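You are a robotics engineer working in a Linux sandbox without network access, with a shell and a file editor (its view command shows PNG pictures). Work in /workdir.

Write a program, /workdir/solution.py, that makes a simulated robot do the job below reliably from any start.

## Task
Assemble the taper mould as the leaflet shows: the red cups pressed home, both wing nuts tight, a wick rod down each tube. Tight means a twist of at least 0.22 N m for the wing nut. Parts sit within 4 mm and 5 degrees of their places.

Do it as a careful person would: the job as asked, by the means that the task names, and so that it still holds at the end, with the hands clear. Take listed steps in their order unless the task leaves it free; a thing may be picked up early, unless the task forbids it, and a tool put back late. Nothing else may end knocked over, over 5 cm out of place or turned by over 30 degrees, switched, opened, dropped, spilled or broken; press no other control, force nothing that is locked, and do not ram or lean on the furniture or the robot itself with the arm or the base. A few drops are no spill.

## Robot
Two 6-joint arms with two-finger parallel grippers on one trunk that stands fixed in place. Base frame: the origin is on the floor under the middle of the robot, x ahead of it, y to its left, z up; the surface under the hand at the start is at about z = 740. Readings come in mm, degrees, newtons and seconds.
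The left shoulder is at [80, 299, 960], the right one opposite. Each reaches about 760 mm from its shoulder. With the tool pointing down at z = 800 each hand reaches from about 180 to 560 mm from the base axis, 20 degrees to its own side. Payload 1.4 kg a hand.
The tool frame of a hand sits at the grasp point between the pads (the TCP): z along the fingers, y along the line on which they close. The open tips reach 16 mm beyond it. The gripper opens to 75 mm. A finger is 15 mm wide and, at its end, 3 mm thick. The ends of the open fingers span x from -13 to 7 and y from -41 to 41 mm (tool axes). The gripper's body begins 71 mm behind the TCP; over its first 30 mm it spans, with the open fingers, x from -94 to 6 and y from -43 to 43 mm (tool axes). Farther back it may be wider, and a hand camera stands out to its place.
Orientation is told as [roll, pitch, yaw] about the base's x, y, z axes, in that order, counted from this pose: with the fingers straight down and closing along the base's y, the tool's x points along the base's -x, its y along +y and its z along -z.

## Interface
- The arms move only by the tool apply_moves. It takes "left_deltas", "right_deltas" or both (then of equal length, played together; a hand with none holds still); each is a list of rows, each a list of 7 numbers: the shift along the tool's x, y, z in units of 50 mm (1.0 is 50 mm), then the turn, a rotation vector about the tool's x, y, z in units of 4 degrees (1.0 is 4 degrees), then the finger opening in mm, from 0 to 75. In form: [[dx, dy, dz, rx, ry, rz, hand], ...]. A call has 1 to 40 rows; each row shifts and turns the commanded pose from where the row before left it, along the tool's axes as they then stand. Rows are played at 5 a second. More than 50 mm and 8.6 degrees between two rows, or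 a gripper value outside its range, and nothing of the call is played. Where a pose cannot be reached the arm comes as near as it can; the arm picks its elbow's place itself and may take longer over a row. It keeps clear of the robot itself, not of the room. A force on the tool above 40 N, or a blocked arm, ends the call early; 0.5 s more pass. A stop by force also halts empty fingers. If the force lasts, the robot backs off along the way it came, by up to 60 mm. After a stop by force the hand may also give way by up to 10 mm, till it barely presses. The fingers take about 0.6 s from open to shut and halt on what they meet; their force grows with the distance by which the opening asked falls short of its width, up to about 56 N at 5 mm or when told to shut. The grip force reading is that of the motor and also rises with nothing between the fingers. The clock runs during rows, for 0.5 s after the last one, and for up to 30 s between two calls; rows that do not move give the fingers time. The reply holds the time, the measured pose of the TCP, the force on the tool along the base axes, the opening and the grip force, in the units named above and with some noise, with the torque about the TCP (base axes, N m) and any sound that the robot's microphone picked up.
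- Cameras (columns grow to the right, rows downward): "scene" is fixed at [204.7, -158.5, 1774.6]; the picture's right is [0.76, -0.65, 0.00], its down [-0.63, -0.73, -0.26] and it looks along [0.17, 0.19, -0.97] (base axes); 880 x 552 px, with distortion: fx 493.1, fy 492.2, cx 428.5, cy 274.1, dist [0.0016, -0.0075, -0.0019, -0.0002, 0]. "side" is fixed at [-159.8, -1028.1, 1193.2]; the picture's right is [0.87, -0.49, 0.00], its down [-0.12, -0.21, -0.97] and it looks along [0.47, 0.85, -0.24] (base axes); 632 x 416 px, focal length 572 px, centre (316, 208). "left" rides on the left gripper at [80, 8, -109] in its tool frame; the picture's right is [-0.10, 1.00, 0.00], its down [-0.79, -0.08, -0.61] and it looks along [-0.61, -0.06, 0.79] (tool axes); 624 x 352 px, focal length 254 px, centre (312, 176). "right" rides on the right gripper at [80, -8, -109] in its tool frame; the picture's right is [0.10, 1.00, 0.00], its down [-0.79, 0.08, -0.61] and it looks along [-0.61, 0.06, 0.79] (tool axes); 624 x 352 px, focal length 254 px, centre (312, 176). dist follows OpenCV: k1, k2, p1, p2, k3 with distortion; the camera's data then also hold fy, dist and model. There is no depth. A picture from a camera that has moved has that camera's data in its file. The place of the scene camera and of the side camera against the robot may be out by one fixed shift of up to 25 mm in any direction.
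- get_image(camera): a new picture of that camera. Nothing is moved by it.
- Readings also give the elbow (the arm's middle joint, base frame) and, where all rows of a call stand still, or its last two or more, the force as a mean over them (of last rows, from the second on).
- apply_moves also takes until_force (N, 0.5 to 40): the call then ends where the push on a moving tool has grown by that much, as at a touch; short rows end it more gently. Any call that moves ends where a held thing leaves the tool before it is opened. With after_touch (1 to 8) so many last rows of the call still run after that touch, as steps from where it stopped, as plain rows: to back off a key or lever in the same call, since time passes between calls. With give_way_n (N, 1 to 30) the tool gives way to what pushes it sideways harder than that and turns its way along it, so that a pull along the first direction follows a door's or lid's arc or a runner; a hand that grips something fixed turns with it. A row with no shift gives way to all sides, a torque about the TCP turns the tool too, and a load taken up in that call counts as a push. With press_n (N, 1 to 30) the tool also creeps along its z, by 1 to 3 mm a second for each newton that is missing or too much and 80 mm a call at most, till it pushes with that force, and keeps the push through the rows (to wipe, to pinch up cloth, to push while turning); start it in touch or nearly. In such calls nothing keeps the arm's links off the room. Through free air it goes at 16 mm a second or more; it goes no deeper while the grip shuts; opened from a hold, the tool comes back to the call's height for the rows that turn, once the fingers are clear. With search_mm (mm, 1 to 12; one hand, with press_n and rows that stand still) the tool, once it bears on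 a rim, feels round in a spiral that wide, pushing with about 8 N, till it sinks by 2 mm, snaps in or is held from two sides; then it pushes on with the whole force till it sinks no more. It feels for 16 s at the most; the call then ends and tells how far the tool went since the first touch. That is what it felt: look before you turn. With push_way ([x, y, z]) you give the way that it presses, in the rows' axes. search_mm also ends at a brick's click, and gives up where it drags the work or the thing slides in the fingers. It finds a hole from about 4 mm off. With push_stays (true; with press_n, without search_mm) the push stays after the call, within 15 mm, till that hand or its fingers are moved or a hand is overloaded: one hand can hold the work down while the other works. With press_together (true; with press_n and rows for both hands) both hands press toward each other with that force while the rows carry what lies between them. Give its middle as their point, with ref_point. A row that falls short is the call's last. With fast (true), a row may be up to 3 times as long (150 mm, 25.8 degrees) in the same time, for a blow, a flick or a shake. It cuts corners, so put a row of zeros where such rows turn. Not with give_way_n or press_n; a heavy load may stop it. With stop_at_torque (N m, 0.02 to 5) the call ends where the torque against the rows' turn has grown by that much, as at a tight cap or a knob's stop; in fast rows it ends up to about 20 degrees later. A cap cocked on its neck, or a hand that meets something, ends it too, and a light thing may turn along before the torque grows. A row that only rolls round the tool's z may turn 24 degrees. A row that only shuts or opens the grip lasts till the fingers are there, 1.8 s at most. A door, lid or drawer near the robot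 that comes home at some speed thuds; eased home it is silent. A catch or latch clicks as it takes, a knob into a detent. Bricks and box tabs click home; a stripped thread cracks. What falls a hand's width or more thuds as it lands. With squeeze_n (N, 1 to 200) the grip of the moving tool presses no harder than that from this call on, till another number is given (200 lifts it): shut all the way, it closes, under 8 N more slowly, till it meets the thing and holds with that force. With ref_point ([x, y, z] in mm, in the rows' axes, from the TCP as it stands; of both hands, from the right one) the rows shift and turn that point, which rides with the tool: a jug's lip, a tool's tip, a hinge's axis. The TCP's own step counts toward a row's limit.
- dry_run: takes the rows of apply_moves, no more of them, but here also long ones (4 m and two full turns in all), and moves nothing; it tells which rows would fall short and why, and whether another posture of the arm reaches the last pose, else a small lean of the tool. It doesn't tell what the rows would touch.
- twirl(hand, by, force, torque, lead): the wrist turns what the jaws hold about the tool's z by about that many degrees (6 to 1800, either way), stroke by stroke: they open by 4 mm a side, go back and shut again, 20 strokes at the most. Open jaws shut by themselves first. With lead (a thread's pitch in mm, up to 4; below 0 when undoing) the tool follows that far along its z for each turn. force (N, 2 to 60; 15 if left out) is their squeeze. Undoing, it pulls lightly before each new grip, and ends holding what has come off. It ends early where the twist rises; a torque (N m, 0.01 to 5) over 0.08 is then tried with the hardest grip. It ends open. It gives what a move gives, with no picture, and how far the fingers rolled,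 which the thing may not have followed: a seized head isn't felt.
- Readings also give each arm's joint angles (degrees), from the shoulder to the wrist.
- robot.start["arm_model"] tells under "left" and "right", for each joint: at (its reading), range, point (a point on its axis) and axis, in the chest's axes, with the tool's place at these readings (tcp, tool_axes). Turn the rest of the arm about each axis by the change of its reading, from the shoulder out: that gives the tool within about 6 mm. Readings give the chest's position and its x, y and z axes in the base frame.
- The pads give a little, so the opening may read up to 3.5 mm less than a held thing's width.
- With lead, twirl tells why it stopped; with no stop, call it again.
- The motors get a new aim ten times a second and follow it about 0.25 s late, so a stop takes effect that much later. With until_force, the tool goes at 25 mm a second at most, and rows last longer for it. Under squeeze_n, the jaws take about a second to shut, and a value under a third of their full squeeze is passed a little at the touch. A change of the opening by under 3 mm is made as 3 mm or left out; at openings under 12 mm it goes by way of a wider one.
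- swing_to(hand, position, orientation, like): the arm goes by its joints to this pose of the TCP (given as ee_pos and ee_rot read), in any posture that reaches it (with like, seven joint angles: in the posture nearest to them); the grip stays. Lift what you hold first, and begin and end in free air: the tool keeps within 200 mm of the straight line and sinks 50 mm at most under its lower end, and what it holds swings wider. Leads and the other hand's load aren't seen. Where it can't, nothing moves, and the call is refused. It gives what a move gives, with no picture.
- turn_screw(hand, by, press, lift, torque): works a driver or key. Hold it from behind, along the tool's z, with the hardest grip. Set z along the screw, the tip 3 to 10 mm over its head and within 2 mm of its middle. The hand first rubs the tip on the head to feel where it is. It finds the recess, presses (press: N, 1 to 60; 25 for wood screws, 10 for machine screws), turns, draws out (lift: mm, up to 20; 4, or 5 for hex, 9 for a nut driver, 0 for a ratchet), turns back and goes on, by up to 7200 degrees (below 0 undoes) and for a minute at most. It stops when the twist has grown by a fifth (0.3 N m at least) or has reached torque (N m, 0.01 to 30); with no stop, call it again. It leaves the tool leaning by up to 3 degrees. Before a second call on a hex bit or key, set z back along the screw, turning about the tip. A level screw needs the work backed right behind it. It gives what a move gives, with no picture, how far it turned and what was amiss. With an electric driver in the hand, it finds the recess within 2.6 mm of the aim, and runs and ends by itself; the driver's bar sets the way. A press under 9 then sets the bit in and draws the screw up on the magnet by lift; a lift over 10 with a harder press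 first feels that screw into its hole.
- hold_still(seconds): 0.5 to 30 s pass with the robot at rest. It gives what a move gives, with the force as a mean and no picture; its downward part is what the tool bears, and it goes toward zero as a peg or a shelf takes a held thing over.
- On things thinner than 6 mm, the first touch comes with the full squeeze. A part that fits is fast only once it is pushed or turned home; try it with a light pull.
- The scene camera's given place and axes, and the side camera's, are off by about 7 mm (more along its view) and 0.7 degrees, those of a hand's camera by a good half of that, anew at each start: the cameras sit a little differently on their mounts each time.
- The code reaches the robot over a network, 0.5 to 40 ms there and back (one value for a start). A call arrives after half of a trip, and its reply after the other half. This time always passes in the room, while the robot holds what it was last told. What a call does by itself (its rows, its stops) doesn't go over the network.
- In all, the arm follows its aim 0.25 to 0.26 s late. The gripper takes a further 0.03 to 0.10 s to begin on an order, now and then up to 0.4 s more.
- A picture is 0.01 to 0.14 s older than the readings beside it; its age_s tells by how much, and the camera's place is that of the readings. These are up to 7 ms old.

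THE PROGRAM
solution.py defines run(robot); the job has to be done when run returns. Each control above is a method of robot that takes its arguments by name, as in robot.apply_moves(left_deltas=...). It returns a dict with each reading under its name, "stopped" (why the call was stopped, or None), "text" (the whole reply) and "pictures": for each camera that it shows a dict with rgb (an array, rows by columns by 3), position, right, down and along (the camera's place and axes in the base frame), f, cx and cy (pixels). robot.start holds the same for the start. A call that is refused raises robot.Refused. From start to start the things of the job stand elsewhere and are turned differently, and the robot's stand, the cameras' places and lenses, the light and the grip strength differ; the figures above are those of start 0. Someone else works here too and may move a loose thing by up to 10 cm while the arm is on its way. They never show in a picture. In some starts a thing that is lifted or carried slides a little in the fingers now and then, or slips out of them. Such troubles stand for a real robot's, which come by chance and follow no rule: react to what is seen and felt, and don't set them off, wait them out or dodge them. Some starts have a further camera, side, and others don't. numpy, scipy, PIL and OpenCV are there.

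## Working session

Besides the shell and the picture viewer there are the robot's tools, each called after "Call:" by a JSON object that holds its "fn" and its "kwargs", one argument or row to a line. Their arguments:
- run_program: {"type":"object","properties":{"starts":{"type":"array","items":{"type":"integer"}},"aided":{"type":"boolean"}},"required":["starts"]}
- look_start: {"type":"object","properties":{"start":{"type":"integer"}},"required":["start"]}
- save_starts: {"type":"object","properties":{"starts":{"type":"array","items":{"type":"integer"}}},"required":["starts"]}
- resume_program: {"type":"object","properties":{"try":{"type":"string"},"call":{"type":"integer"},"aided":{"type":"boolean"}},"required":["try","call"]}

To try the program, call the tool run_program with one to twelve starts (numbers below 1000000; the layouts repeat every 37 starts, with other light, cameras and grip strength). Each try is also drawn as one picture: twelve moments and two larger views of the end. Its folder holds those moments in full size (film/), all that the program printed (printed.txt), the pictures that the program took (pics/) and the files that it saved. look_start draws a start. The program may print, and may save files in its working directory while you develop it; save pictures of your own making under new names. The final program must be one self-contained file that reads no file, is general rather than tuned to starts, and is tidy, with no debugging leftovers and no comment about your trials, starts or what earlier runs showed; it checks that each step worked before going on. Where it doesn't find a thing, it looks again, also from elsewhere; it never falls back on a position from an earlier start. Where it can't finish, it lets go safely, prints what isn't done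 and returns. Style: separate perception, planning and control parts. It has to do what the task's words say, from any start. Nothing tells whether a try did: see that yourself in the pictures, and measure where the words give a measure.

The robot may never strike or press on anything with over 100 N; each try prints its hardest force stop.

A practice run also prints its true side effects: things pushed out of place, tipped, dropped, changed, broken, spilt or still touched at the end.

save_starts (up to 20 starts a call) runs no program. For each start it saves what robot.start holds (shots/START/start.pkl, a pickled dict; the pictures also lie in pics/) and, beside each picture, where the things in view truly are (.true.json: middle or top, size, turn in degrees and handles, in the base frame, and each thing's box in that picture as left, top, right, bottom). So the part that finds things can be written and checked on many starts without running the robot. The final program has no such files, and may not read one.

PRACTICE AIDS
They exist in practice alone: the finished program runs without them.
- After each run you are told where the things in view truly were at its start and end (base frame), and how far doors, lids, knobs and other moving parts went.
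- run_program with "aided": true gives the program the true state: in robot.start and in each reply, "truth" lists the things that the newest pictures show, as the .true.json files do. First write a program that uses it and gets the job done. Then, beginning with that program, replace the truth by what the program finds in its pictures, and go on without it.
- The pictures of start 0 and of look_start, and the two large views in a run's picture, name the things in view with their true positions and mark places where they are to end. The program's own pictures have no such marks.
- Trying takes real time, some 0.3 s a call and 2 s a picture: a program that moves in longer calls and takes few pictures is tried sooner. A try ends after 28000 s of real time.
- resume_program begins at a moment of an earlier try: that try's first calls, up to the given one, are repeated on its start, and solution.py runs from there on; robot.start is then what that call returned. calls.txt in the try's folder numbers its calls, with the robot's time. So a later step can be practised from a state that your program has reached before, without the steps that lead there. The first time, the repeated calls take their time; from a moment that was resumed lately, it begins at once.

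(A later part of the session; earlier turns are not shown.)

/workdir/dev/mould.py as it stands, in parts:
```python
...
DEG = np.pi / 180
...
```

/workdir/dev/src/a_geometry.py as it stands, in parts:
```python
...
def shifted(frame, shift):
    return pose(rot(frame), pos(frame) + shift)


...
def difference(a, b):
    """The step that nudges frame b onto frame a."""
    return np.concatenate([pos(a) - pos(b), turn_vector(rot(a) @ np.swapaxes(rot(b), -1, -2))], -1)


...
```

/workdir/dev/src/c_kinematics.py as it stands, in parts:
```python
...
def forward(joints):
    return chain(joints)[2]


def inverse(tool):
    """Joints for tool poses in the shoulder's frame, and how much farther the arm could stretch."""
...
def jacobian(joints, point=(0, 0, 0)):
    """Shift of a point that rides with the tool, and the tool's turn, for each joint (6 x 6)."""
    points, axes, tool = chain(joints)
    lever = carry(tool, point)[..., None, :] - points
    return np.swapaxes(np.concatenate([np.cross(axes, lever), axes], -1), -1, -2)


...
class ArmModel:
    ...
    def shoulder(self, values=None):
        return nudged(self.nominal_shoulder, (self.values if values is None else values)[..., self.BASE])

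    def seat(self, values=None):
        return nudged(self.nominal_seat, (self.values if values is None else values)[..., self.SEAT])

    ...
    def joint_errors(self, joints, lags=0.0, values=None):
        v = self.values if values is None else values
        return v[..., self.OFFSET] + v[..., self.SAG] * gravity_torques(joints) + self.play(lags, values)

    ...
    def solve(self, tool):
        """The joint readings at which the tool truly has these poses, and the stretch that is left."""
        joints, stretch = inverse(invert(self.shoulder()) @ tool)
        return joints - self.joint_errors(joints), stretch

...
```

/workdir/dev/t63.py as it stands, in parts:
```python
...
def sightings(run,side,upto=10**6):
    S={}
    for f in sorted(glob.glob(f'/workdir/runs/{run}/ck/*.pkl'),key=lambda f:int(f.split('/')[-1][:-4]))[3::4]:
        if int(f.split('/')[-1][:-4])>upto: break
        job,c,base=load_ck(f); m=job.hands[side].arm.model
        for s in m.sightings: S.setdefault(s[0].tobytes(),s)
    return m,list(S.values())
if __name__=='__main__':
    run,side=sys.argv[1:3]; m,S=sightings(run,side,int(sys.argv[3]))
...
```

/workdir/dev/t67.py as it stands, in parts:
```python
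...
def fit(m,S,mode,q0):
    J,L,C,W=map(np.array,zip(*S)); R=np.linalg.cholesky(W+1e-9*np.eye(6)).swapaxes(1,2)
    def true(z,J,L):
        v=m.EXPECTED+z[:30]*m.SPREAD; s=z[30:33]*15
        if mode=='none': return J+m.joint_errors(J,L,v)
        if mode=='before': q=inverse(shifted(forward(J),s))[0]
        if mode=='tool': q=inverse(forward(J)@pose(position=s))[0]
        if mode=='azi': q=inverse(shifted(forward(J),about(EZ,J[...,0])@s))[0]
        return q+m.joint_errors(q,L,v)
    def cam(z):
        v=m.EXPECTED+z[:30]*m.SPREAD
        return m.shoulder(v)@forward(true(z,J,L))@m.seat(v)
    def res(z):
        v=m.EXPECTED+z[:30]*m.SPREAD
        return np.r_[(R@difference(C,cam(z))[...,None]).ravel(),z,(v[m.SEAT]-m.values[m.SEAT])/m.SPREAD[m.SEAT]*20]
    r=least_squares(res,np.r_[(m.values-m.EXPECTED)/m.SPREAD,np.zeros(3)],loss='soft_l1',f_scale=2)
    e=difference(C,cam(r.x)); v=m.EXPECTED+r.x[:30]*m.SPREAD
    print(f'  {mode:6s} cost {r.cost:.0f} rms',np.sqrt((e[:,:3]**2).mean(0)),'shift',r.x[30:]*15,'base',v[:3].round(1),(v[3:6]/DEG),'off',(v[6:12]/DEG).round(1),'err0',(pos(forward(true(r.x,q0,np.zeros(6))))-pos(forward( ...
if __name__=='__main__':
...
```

```bash
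cd /workdir/dev; cat > t68.py <<'EOF'
import sys,json
from harness import *
from scipy.optimize import least_squares
from t63 import sightings
np.set_printoptions(precision=2)
def fit(m,S,mode,s0,base0,show=False):
    J,L,C,W=map(np.array,zip(*S)); R=np.linalg.cholesky(W+1e-9*np.eye(6)).swapaxes(1,2)
    U=np.r_[1e-3,1e-3,1e-3,1,1,1]
    def step(q,s,lam):
        A=jacobian(q)*U[:,None]; return (A.swapaxes(1,2)@np.linalg.solve(A@A.swapaxes(1,2)+lam**2*np.eye(6),(np.r_[s,0,0,0]*U)[None,:,None]))[...,0]
    def true(z,J,L):
        v=m.EXPECTED+z[:30]*m.SPREAD; s=z[30:33]*15; lam=z[33]*0.02
        if mode=='none': return J+m.joint_errors(J,L,v)
        if mode=='before': q=inverse(shifted(forward(J),s))[0]
        if mode=='lin_r': q=J+step(J,s,lam)
        if mode=='lin_t':
            q=J
            for _ in range(6): q=J+step(q,s,lam)
        if mode=='const': q=J
        return q+m.joint_errors(q,L,v)
    def cam(z):
        v=m.EXPECTED+z[:30]*m.SPREAD
        return m.shoulder(v)@forward(true(z,J,L))@m.seat(v)
    def res(z):
        v=m.EXPECTED+z[:30]*m.SPREAD
        return np.r_[(R@difference(C,cam(z))[...,None]).ravel(),z,(v[m.SEAT]-m.values[m.SEAT])/m.SPREAD[m.SEAT]*20]
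    z=np.r_[(m.values-m.EXPECTED)/m.SPREAD,s0/15,1.]; z[:3]-=s0/m.SPREAD[:3]*(mode!='none')
    r=least_squares(res,z,loss='soft_l1',f_scale=2)
    e=difference(C,cam(r.x)); v=m.EXPECTED+r.x[:30]*m.SPREAD
    print(f'  {mode:6s} cost {r.cost:.0f} rms',np.sqrt((e[:,:3]**2).mean(0)),'shift',r.x[30:33]*15,'lam %.3f'%(r.x[33]*.02),'base',v[:3].round(1),(v[3:6]/DEG),'off',(v[6:12]/DEG).round(1))
    if show: print(r.x[:30].reshape(5,6)); print(np.c_[(J/DEG).round(),e[:,:3].round(1)])
if __name__=='__main__':
    for a in sys.argv[1:]:
        run,side,n,sx=a.split(':')
        m,S=sightings(run,side,int(n)); print(run,side,len(S))
        for mode in ('none','before','lin_r','lin_t'): fit(m,S,mode,np.array([float(sx),0,0]),None)
EOF
python3 t68.py 030_start123:right:250:28 030_start140:right:500:-12 030_start129:left:400:16
```

```text
030_start123 right 34
  none   cost 386 rms [1.72 1.22 2.77] shift [0. 0. 0.] lam 0.000 base [26.8 -2.5 -2.4] [-0.06 -0.54 -0.19] off [-0.4  0.4  0.8  8.7  2.5  2.3]
  before cost 349 rms [1.5  1.17 2.84] shift [-23.29 -19.47 -18.71] lam 0.000 base [49.7 17.3 17.9] [-0.35  0.19 -0.25] off [-0.6  0.3  0.2  8.7  2.3  2.5]
  lin_r  cost 228 rms [1.04 1.12 1.92] shift [ 42.18 -12.78   7.13] lam -0.000 base [-10.    7.9 -10.3] [-0.11 -1.12 -0.05] off [-0.1  1.3  0.5  9.3  2.1  1.9]
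  lin_t  cost 243 rms [1.01 1.18 2.09] shift [ 23.8  -14.85  -0.16] lam 0.086 base [11.1  4.8 -4.4] [-0.15 -0.59  0.04] off [ 0.1  1.  -0.1  9.9  2.1  1.6]
030_start140 right 45
  none   cost 114 rms [0.53 0.56 0.29] shift [0. 0. 0.] lam 0.000 base [ -6.1 -14.8   0.6] [ 0.27 -0.86 -0.21] off [-0.5  0.3 -0.4 -2.8 -0.2 -3.7]
  before cost 109 rms [0.47 0.52 0.3 ] shift [11.    2.91 -5.59] lam 0.000 base [-17.2 -17.7   6.4] [ 0.23 -0.82 -0.21] off [-0.5  0.4 -0.4 -2.9 -0.2 -3.7]
  lin_r  cost 90 rms [0.41 0.42 0.27] shift [-16.52  -4.94  -1.1 ] lam 0.019 base [11.5 -9.5  2. ] [ 0.21 -0.8  -0.21] off [-0.5  0.1  0.  -3.  -0.2 -3.7]
  lin_t  cost 92 rms [0.4  0.39 0.3 ] shift [ 4.84  1.28 -2.45] lam 0.043 base [ -9.4 -15.4   3.1] [ 0.16 -0.71 -0.21] off [-0.5 -0.1  0.1 -3.  -0.2 -3.7]
030_start129 left 79
  none   cost 206 rms [0.45 0.54 0.34] shift [-0.  0.  0.] lam -0.000 base [  9.1 -29.1  -5.3] [-0.73 -0.95  0.39] off [ 0.9  0.3 -0.3  4.  -2.3  1.8]
  before cost 163 rms [0.48 0.49 0.35] shift [ 18.04   0.97 -14.22] lam 0.000 base [ -8.6 -29.9   8.6] [-0.7  -1.1   0.39] off [ 0.9  0.4 -0.3  4.  -2.4  1.8]
  lin_r  cost 117 rms [0.35 0.57 0.37] shift [12.95  2.98 -4.3 ] lam 0.023 base [ -2.3 -32.4  -0.1] [-0.6  -0.93  0.38] off [ 0.9  0.2  0.2  3.7 -2.4  1.9]
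  lin_t  cost 117 rms [0.34 0.57 0.35] shift [ 9.81  2.9  -6.41] lam 0.041 base [  1.1 -32.1   1.2] [-0.61 -0.89  0.38] off [ 0.9  0.1  0.2  3.8 -2.4  1.9]
```

```bash
cd /workdir; ls; ls dev/src; wc -l dev/src/*
```

```text
dev
pics
runs
shots
solution.py
start0
tmp
a_geometry.py
b_shapes.py
c_kinematics.py
d_edges.py
e_board.py
f_parts.py
g_workspace.py
h_clearance.py
i_plans.py
m_arm.py
n_hand.py
o_nuts.py
p_job.py
   127 dev/src/a_geometry.py
   191 dev/src/b_shapes.py
   173 dev/src/c_kinematics.py
   240 dev/src/d_edges.py
   106 dev/src/e_board.py
   405 dev/src/f_parts.py
   207 dev/src/g_workspace.py
   111 dev/src/h_clearance.py
   476 dev/src/i_plans.py
   224 dev/src/m_arm.py
   287 dev/src/n_hand.py
    71 dev/src/o_nuts.py
   217 dev/src/p_job.py
  2835 total
```

```bash
cd /workdir/dev; cat src/c_kinematics.py src/m_arm.py
```

```text
# ======================================================================================================
# Kinematics
# ======================================================================================================
# Joints are counted alike for both arms: azimuth, shoulder, elbow, wrist pitch, wrist lean, roll. At zero
# the upper arm stands upright, the forearm points ahead and the fingers point down.

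SIDES = {"left": 1, "right": -1}
SHOULDER_OFFSET, UPPER_ARM, FOREARM, WRIST_LINK = 20.0, 264.0, 252.24, 74.0
WRIST_TO_TCP = np.array([44.0, 0.0, 166.3])
FINGERS_DOWN = np.diag([-1.0, 1.0, -1.0])
JOINT_ZERO = np.array([0, 0, 103.76, 76.24, 90, 0]) * DEG
JOINT_LOW = np.array([-148, -88, 2, -88, 2, -118]) * DEG - JOINT_ZERO
JOINT_HIGH = np.array([148, 118, 175, 88, 178, 118]) * DEG - JOINT_ZERO
LINK_WEIGHTS = np.array([1.4, 1.0, 0.45, 0.4, 0.7]) * 9.81e-3


def shoulder_frame(side):
    return pose(position=(60, 300 * SIDES[side], 960))


def read_pose(position, angles):
    return pose(Rotation.from_euler("xyz", angles, degrees=True).as_matrix() @ FINGERS_DOWN, position)


def pose_angles(frame):
    return Rotation.from_matrix(rot(frame) @ FINGERS_DOWN).as_euler("xyz", degrees=True)


def read_joints(side, angles):
    mirror = SIDES[side]
    return (np.delete(angles, 2) * DEG - JOINT_ZERO) * [-mirror, 1, 1, 1, mirror, mirror]


def chain(joints):
    """Points and axes of the six joints, and the tool's pose, in the shoulder's frame."""
    azimuth, shoulder, elbow, pitch, lean, roll = np.moveaxis(joints, -1, 0)
    plane = about(EZ, azimuth)
    upper, fore, link = (plane @ about(EY, a) for a in (shoulder, shoulder + elbow, shoulder + elbow + pitch))
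    tool = link @ about(EX, lean) @ about(EZ, roll) @ FINGERS_DOWN
    points = np.cumsum([0 * plane[..., 0], SHOULDER_OFFSET * plane[..., 0], UPPER_ARM * upper[..., 2],
                        FOREARM * fore[..., 0], -WRIST_LINK * link[..., 2], 0 * plane[..., 0]], 0)
    axes = [plane[..., 2], plane[..., 1], plane[..., 1], plane[..., 1], link[..., 0], -tool[..., 2]]
    return np.moveaxis(points, 0, -2), np.stack(axes, -2), pose(tool, points[-1] + tool @ WRIST_TO_TCP)


def forward(joints):
    return chain(joints)[2]


def inverse(tool):
    """Joints for tool poses in the shoulder's frame, and how much farther the arm could stretch."""
    wrist = pos(tool) - rot(tool) @ WRIST_TO_TCP
    azimuth = np.arctan2(wrist[..., 1], wrist[..., 0])
    m = about(EZ, -azimuth) @ rot(tool) @ FINGERS_DOWN
    pitch = np.arctan2(m[..., 0, 2], m[..., 2, 2])
    out = norm(wrist[..., :2]) - SHOULDER_OFFSET + WRIST_LINK * np.sin(pitch)
    up = wrist[..., 2] + WRIST_LINK * np.cos(pitch)
    span = np.hypot(out, up)
    bend = np.arccos(np.clip((span ** 2 - UPPER_ARM ** 2 - FOREARM ** 2) / (2 * UPPER_ARM * FOREARM), -1, 1))
    shoulder = np.arctan2(out, up) - np.arctan2(FOREARM * np.sin(bend), UPPER_ARM + FOREARM * np.cos(bend))
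    elbow = bend - np.pi / 2
    joints = [azimuth, shoulder, elbow, pitch - shoulder - elbow, -np.arcsin(np.clip(m[..., 1, 2], -1, 1)),
              np.arctan2(m[..., 1, 0], m[..., 1, 1])]
    return np.stack(joints, -1), UPPER_ARM + FOREARM - span


def jacobian(joints, point=(0, 0, 0)):
    """Shift of a point that rides with the tool, and the tool's turn, for each joint (6 x 6)."""
    points, axes, tool = chain(joints)
    lever = carry(tool, point)[..., None, :] - points
    return np.swapaxes(np.concatenate([np.cross(axes, lever), axes], -1), -1, -2)


def gravity_torques(joints):
    """The torque in N m that the arm's own weight puts on each joint."""
    points, axes, tool = chain(joints)
    hand = points[..., 4:5, :] + (rot(tool) @ (5, 0, 70))[..., None, :]
    centres = np.concatenate([(points[..., 1:4, :] + points[..., 2:5, :]) / 2, points[..., 4:5, :], hand], -2)
    beyond = np.arange(5) >= np.array([0, 0, 1, 2, 4, 4])[:, None]
    levers = ((centres[..., None, :, :] - points[..., None, :]) * (beyond * LINK_WEIGHTS)[..., None]).sum(-2)
    return (np.cross(levers, -EZ) * axes).sum(-1)


class ArmModel:
    """Where an arm and its camera truly are for given readings; learnt from sightings of the board.

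    The unknowns are the shoulder's pose, the joints' offsets, their sag under the arm's weight, their play
    (which takes the side on which they lag behind their command), and the camera's seat on the hand.
    """

    BASE, OFFSET, SAG, PLAY, SEAT = (slice(i, i + 6) for i in range(0, 30, 6))
    EXPECTED = np.r_[0, 0, 0, np.r_[0, -0.9, 0, np.zeros(6), 0, 0.045, 0.03, 0.4, 0.65, 0.05,
                                    -0.16, -0.045, -0.02, -0.015, -0.05, -0.04] * DEG, np.zeros(6)]
    SPREAD = np.r_[18, 18, 8, np.r_[0.6, 0.6, 1.0, 1.5, 1.0, 1.0, 4.0, 3.0, 4.0, 0.01, 0.04, 0.04, 0.25, 0.3, 0.3,
                                    0.03, 0.02, 0.03, 0.03, 0.03, 0.04] * DEG, 4, 4, 4, np.full(3, 0.45 * DEG)]
    UNEXPLAINED = np.diag(np.r_[np.full(3, 0.35), np.full(3, 0.06 * DEG)] ** 2)

    def __init__(self, shoulder, camera_seat):
        self.nominal_shoulder, self.nominal_seat = shoulder, camera_seat
        self.values, self.covariance = self.EXPECTED.copy(), np.diag(self.SPREAD ** 2)
        self.sightings, self.seat_sightings = [], []

    def shoulder(self, values=None):
        return nudged(self.nominal_shoulder, (self.values if values is None else values)[..., self.BASE])

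    def seat(self, values=None):
        return nudged(self.nominal_seat, (self.values if values is None else values)[..., self.SEAT])

    def play(self, lags, values=None):
        return (self.values if values is None else values)[..., self.PLAY] * np.tanh(lags / (0.15 * DEG))

    def joint_errors(self, joints, lags=0.0, values=None):
        v = self.values if values is None else values
        return v[..., self.OFFSET] + v[..., self.SAG] * gravity_torques(joints) + self.play(lags, values)

    def tool(self, joints, lags=0.0, values=None):
        return self.shoulder(values) @ forward(joints + self.joint_errors(joints, lags, values))

    def camera(self, joints, lags, values=None):
        return self.tool(joints, lags, values) @ self.seat(values)

    def solve(self, tool):
        """The joint readings at which the tool truly has these poses, and the stretch that is left."""
        joints, stretch = inverse(invert(self.shoulder()) @ tool)
        return joints - self.joint_errors(joints), stretch

    def _camera_slopes(self, joints, lags):
        steps = np.diag(self.SPREAD * 1e-3)
        moved = self.camera(joints[..., None, :], lags[..., None, :], self.values + steps)
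        change = difference(moved, self.camera(joints, lags)[..., None, :, :]) / np.diag(steps)[:, None]
        return np.swapaxes(change, -1, -2)

    def _unexplained(self, joints, lags):
        """What the model leaves open; more where a joint is held back, as at its end."""
        strains = self._camera_slopes(joints, lags)[:, self.OFFSET] * 0.5 * np.maximum(abs(lags) - 3 * DEG, 0)
        return self.UNEXPLAINED + strains @ strains.T

    def camera_doubt(self, joints, lags):
        slopes = self._camera_slopes(joints, lags)
        return slopes @ self.covariance @ slopes.T + self._unexplained(joints, lags)

    def learn_seat(self, seat, information):
        self.seat_sightings.append((seat, information))
        self._refit()

    def learn(self, joints, lags, camera, information):
        weight = np.linalg.solve(np.eye(6) + information @ self._unexplained(joints, lags), information)
        self.sightings.append((joints, lags, camera, weight))
        del self.sightings[12:-48]
        self._refit()

    def _refit(self):
        """Sightings count the more, the nearer their posture is to the latest one and the better they agree."""
        for _ in range(3):
            normal = np.diag(self.SPREAD ** -2.0)
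            pull = normal @ (self.EXPECTED - self.values)
            for seat, information in self.seat_sightings:
                weight = information / len(self.seat_sightings)
                normal[self.SEAT, self.SEAT] += weight
                pull[self.SEAT] += weight @ difference(seat, self.seat())
            if self.sightings:
                joints, lags, cameras, weights = map(np.array, zip(*self.sightings))
                slopes, errors = self._camera_slopes(joints, lags), difference(cameras, self.camera(joints, lags))
                weights = weights / (1 + (norm(joints - joints[-1]) / (20 * DEG)) ** 2)[:, None, None]
                misfit = np.einsum("ni,nij,nj->n", errors, weights, errors)
                weights = weights / (1 + misfit / (20 + 3 * np.median(misfit)))[:, None, None]
                weighted = np.swapaxes(slopes, 1, 2) @ weights
                normal += (weighted @ slopes).sum(0)
                pull += (weighted @ errors[..., None]).sum(0)[:, 0]
            self.covariance = np.linalg.inv(normal)
            self.values = self.values + self.covariance @ pull


# ======================================================================================================
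# Control: one arm
# ======================================================================================================

JOINT_STIFFNESS = np.array([80, 80, 80, 10, 10, 10]) * 1e3
JOINT_DRAG = np.array([0.25, 0.7, 0.6, 0.45, 0.42, 0.44]) * DEG
MOST_BIAS, END_MARGIN, MOST_MISS = 1.2 * DEG, 1.0 * DEG, 12.0
ROWS_PER_CALL = 40
ROW_UNITS = np.repeat([50, 4 * DEG], 3)
ROW_GRAIN = np.repeat([0.1, 0.01 * DEG], 3)  # rows in whole steps of this are followed exactly
SHAKE = JOINT_DRAG * (1.6, 1, -1, 1, 1, 1)
PULSE = np.array([0.25, 0.5, 0.7, 0.85, 1, 1, 0.75, 0.5, 0.25, 0])


def check(stopped):
    if stopped:
        raise Interrupted(stopped)


def within_row_limits(start, commands):
    """The joint vectors, with further ones between those that lie too far apart for one row."""
    while True:
        starts = np.r_[start[None], commands[:-1]]
        steps = difference(forward(commands), forward(starts))
        counts = np.maximum(norm(steps[:, :3]) / 48, norm(steps[:, 3:]) / (8.4 * DEG)).astype(int) + 1
        if counts.max() == 1:
            return commands
        commands = np.concatenate([np.linspace(a, b, count + 1)[1:] for a, b, count in zip(starts, commands, counts)])


class Arm:
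    """Moves one arm by its joints, keeps track of what it was last told, and learns where it truly is."""

    def __init__(self, robot, side, board, random):
        self.robot, self.side, self.random, self.sounds = robot, side, random, ""
        self._read(robot.start)
        self.command, self.command_known = self.joints, False
        self.opening, self.bias = WIDE_OPEN, np.zeros(6)
        picture = robot.start["pictures"][side]
        seat = invert(shoulder_frame(side) @ forward(self.joints)) @ View(picture).camera
        self.model = ArmModel(invert(board) @ shoulder_frame(side), seat)

    def _read(self, reply):
        def reading(name):
            return np.array(reply[f"{self.side}_{name}"], float)

        joints = read_joints(self.side, reading("joint angles"))
        reported = invert(shoulder_frame(self.side)) @ read_pose(reading("ee_pos"), reading("ee_rot"))
        weights = 1 / np.r_[np.full(3, 0.12), np.full(3, 0.08 * DEG)]
        slopes, gap = jacobian(joints) * weights[:, None], difference(reported, forward(joints)) * weights
        self.joints = joints + np.linalg.solve(slopes.T @ slopes + np.eye(6) / (0.07 * DEG) ** 2, slopes.T @ gap)
        self.force, self.moment = reading("wrist_force"), reading("moment")
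        self.width, self.grip_force, self.reply = float(reading("gripper_width")), reading("finger_force"), reply
        self.sounds += " ".join(line for line in reply["text"].splitlines() if line.startswith("heard"))

    @property
    def lags(self):
        return self.command - self.joints

    @property
    def tool(self):
        return self.model.tool(self.joints, self.lags)

    def within_range(self, joints):
        """The nearest joint readings at which no joint, as read or as it truly stands, is at its end."""
        errors = self.model.joint_errors(joints)
        return np.clip(joints, JOINT_LOW + END_MARGIN - errors.clip(max=0), JOINT_HIGH - END_MARGIN - errors.clip(0))

    def play(self, commands, opening=None, **options):
        """Plays one row for each commanded joint vector. Gives the reason if the robot stopped it early."""
        self.opening = self.opening if opening is None else float(np.clip(opening, 0, WIDE_OPEN))
        commands = within_row_limits(self.command, self.within_range(np.array(commands)))
        for first in range(0, len(commands), ROWS_PER_CALL):
            rows, frame = [], forward(self.command)
            for goal in forward(commands[first:first + ROWS_PER_CALL]):
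                step = (difference(invert(frame) @ goal, np.eye(4)) / ROW_GRAIN).round() * ROW_GRAIN
                frame = frame @ nudged(np.eye(4), step)
                rows.append([*(step / ROW_UNITS).tolist(), self.opening])
            try:
                self._read(self.robot.apply_moves(**{f"{self.side}_deltas": rows}, **options))
            except self.robot.Refused as refusal:
                return str(refusal)
            self.command = inverse(frame)[0]
            if self.reply["stopped"]:
                self.command, self.command_known = self.joints, False
                return self.reply["stopped"]
            if "out of reach" in self.reply["text"]:
                self.command, self.command_known = self.joints + self.bias, False
        return None

    def rest(self, rows=1, opening=None, **options):
        return self.play([self.command] * rows, opening, **options)

    def anchor(self):
        """Tells the robot the present pose outright, so that the rows start from a known one. In free air only."""
        frame = shoulder_frame(self.side) @ forward(self.joints)
        joints = self.joints
        try:
            self._read(self.robot.swing_to(hand=self.side, position=pos(frame).tolist(),
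                                           orientation=pose_angles(frame).tolist()))
        except self.robot.Refused:
            return
        self.command, self.command_known = joints, not self.reply["stopped"]

    def paced(self, path, speed):
        """Rows along a path of joint vectors, eased at both ends, at about this many mm for each row."""
        path = np.r_[self.command[None], path]
        frames = forward(path)
        steps = difference(frames[1:], frames[:-1])
        lengths = np.max([norm(steps[:, :3]), 290 * norm(steps[:, 3:]), 290 * abs(np.diff(path, axis=0)).max(1)], 0)
        run = np.r_[0, np.cumsum(lengths + 1e-6)]
        count = int(run[-1] / speed) + 2
        pace = np.minimum(1, np.minimum(np.arange(count) + 1, count - np.arange(count)) / 2.5)
        stations = np.cumsum(pace) / pace.sum() * run[-1]
        return np.stack([np.interp(stations, run, column) for column in path.T], 1)

    def follow(self, path, speed=30.0, opening=None, **options):
        """Moves along a path of joint readings, leading each joint by what its friction holds it back."""
        path = np.r_[self.joints[None], path]
        lead, leads = self.lags - self.bias, []
        for step in np.diff(path, axis=0):
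            lead = np.clip(lead + 3 * step, -JOINT_DRAG, JOINT_DRAG)
            leads.append(lead)
        return self.play(self.paced(path[1:] + self.bias + leads, speed), opening, **options)

    def shake(self, path, rocking=SHAKE):
        """Rocks the joints as they go along a path, less and less at its end, so that friction leaves them there."""
        swings = np.r_[np.full(len(path) - 1, 1.6), np.linspace(1.6, 0.6, 7), 0]
        path = np.r_[path, [path[-1]] * 7]
        return self.play(path + (swings * (-1.0) ** np.arange(len(swings))[::-1])[:, None] * rocking)

    def creep(self, tools, point=(0, 0, 0), weight=0.0):
        """Shakes along poses near the present one. The first joint, whose play is the worst, stays where it is.

        The others make up for it at a point that rides with the tool, and bear down on it with a weight (N).
        Gives the readings that they aimed at.
        """
        joints = self.model.solve(tools)[0]
        slopes = jacobian(self.joints, point) * np.repeat([1, 40], 3)[:, None]
        lack = joints[:, 0] - self.joints[0] - self.model.play(self.lags)[0]
        joints[:, 1:] += lack[:, None] * np.linalg.lstsq(slopes[:, 1:], slopes[:, 0], rcond=None)[0]
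        commands = np.c_[np.full(len(joints), self.command[0]), (joints + self.bias)[:, 1:]]
        check(self.shake(commands + self.yielding(-weight * EZ, point), SHAKE * (np.arange(6) > 0)))
        return joints[-1]

    def miss(self, goal, point):
        return norm((carry(self.tool, point) - carry(goal, point)) * (1, 1, 0.5))

    def settle(self, goal, point=(0, 0, 0), tolerance=0.6, tries=4):
        """Brings a point that rides with the tool to its place at the goal pose."""
        for attempt in range(tries):
            aimed = self.model.solve(goal)[0]
            if attempt == 0 and abs(aimed[0] - self.joints[0]) > 0.25 * DEG:
                check(self.shake((aimed + self.bias)[None]))
            else:
                aimed = self.creep(goal[None], point)
            if self.miss(goal, point) > MOST_MISS:
                raise Interrupted("something is in the hand's way")
            self.bias[1:] += (aimed - self.joints)[1:] * (0.6 if attempt == 0 else 0.4)
            self.bias = np.clip(self.bias, -MOST_BIAS, MOST_BIAS)
            if self.miss(goal, point) < tolerance:
                break

    def sink(self, goal, point=(0, 0, 0), step=2.5):
        """Creeps straight down to a pose."""
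        height = max(pos(self.tool)[2] - pos(goal)[2], 0)
        heights = np.linspace(height, 0, int(height / step) + 2)[1:]
        self.creep(shifted(goal, heights[:, None] * EZ), point)

    def line(self, goal):
        """The joint readings along a straight way of the tool, as far as the arm can follow it."""
        step = difference(goal, self.tool)
        count = int(max(norm(step[:3]), 290 * norm(step[3:])) / 8) + 1
        path, stretch = self.model.solve(blend(self.tool, goal, np.arange(count + 1) / count))
        possible = (self.within_range(path) == path).all(1) & (stretch > 0)
        return path[1:max(np.argmin(np.r_[True, possible[1:], False]), 2)]

    def yielding(self, force, point):
        """How far the command has to lead the joints for a point that rides with the tool to exert this force."""
        return force @ rot(self.model.shoulder()) @ jacobian(self.joints, point)[:3] / JOINT_STIFFNESS

    def push(self, force, point, aslant=0.0):
        """Pushes down with a point of the tool for a moment; a little outward too, where that spares the wrist.

        Gives the reason if the robot stopped the push.
        """
        shoulder = self.model.shoulder()
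        lever = carry(self.tool, point) - carry(shoulder, chain(self.joints)[0][3])
        outward = unit((pos(self.tool) - pos(shoulder)) * (1, 1, 0))
        way = np.clip(lever @ outward / -lever[2], 0, aslant) * outward - EZ
        return self.play(self.command + PULSE[:, None] * self.yielding(force * way, point))

    def heard(self, sound):
        """Whether a sound came since it was last asked for."""
        came, self.sounds = sound in self.sounds, self.sounds.replace(sound, "")
        return came

    def picture(self):
        """A view of the hand's camera, with the hand itself hidden, placed by what is known of the arm."""
        picture = self.robot.get_image(camera=self.side)["pictures"][self.side]
        view = View(picture)
        if self.width > WIDE_OPEN - 1 and len(self.model.seat_sightings) < 6:
            fit = locate_seat(picture, self.model.nominal_seat)
            if fit.share > 0.6:
                self.model.learn_seat(fit.frame, fit.information)
        view.camera = self.model.seat()
        view.hide(finger_pieces(self.width), 5)
        view.hide(HAND_BODY, 16)
        view.camera = self.model.camera(self.joints, self.lags)
        return view

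    def locate(self, view):
        """Finds from the board where the camera of the latest view truly was. Tells whether that is known well."""
        doubt = self.model.camera_doubt(self.joints, self.lags)
        fit = view.fit = locate_camera(view, doubt, self.random)
        if fit.surprise > 60 or fit.found < 0.45 * fit.sought - 8:
            fit = view.fit = locate_camera(view, doubt + spread(12, 3), self.random)
            if fit.found < max(100, 0.65 * fit.sought):
                return False
        if fit.found < 50:
            return np.trace(doubt[:3, :3]) < 1.5 ** 2
        self.model.learn(self.joints, self.lags, fit.frame, fit.information)
        view.camera = fit.frame
        return True
```

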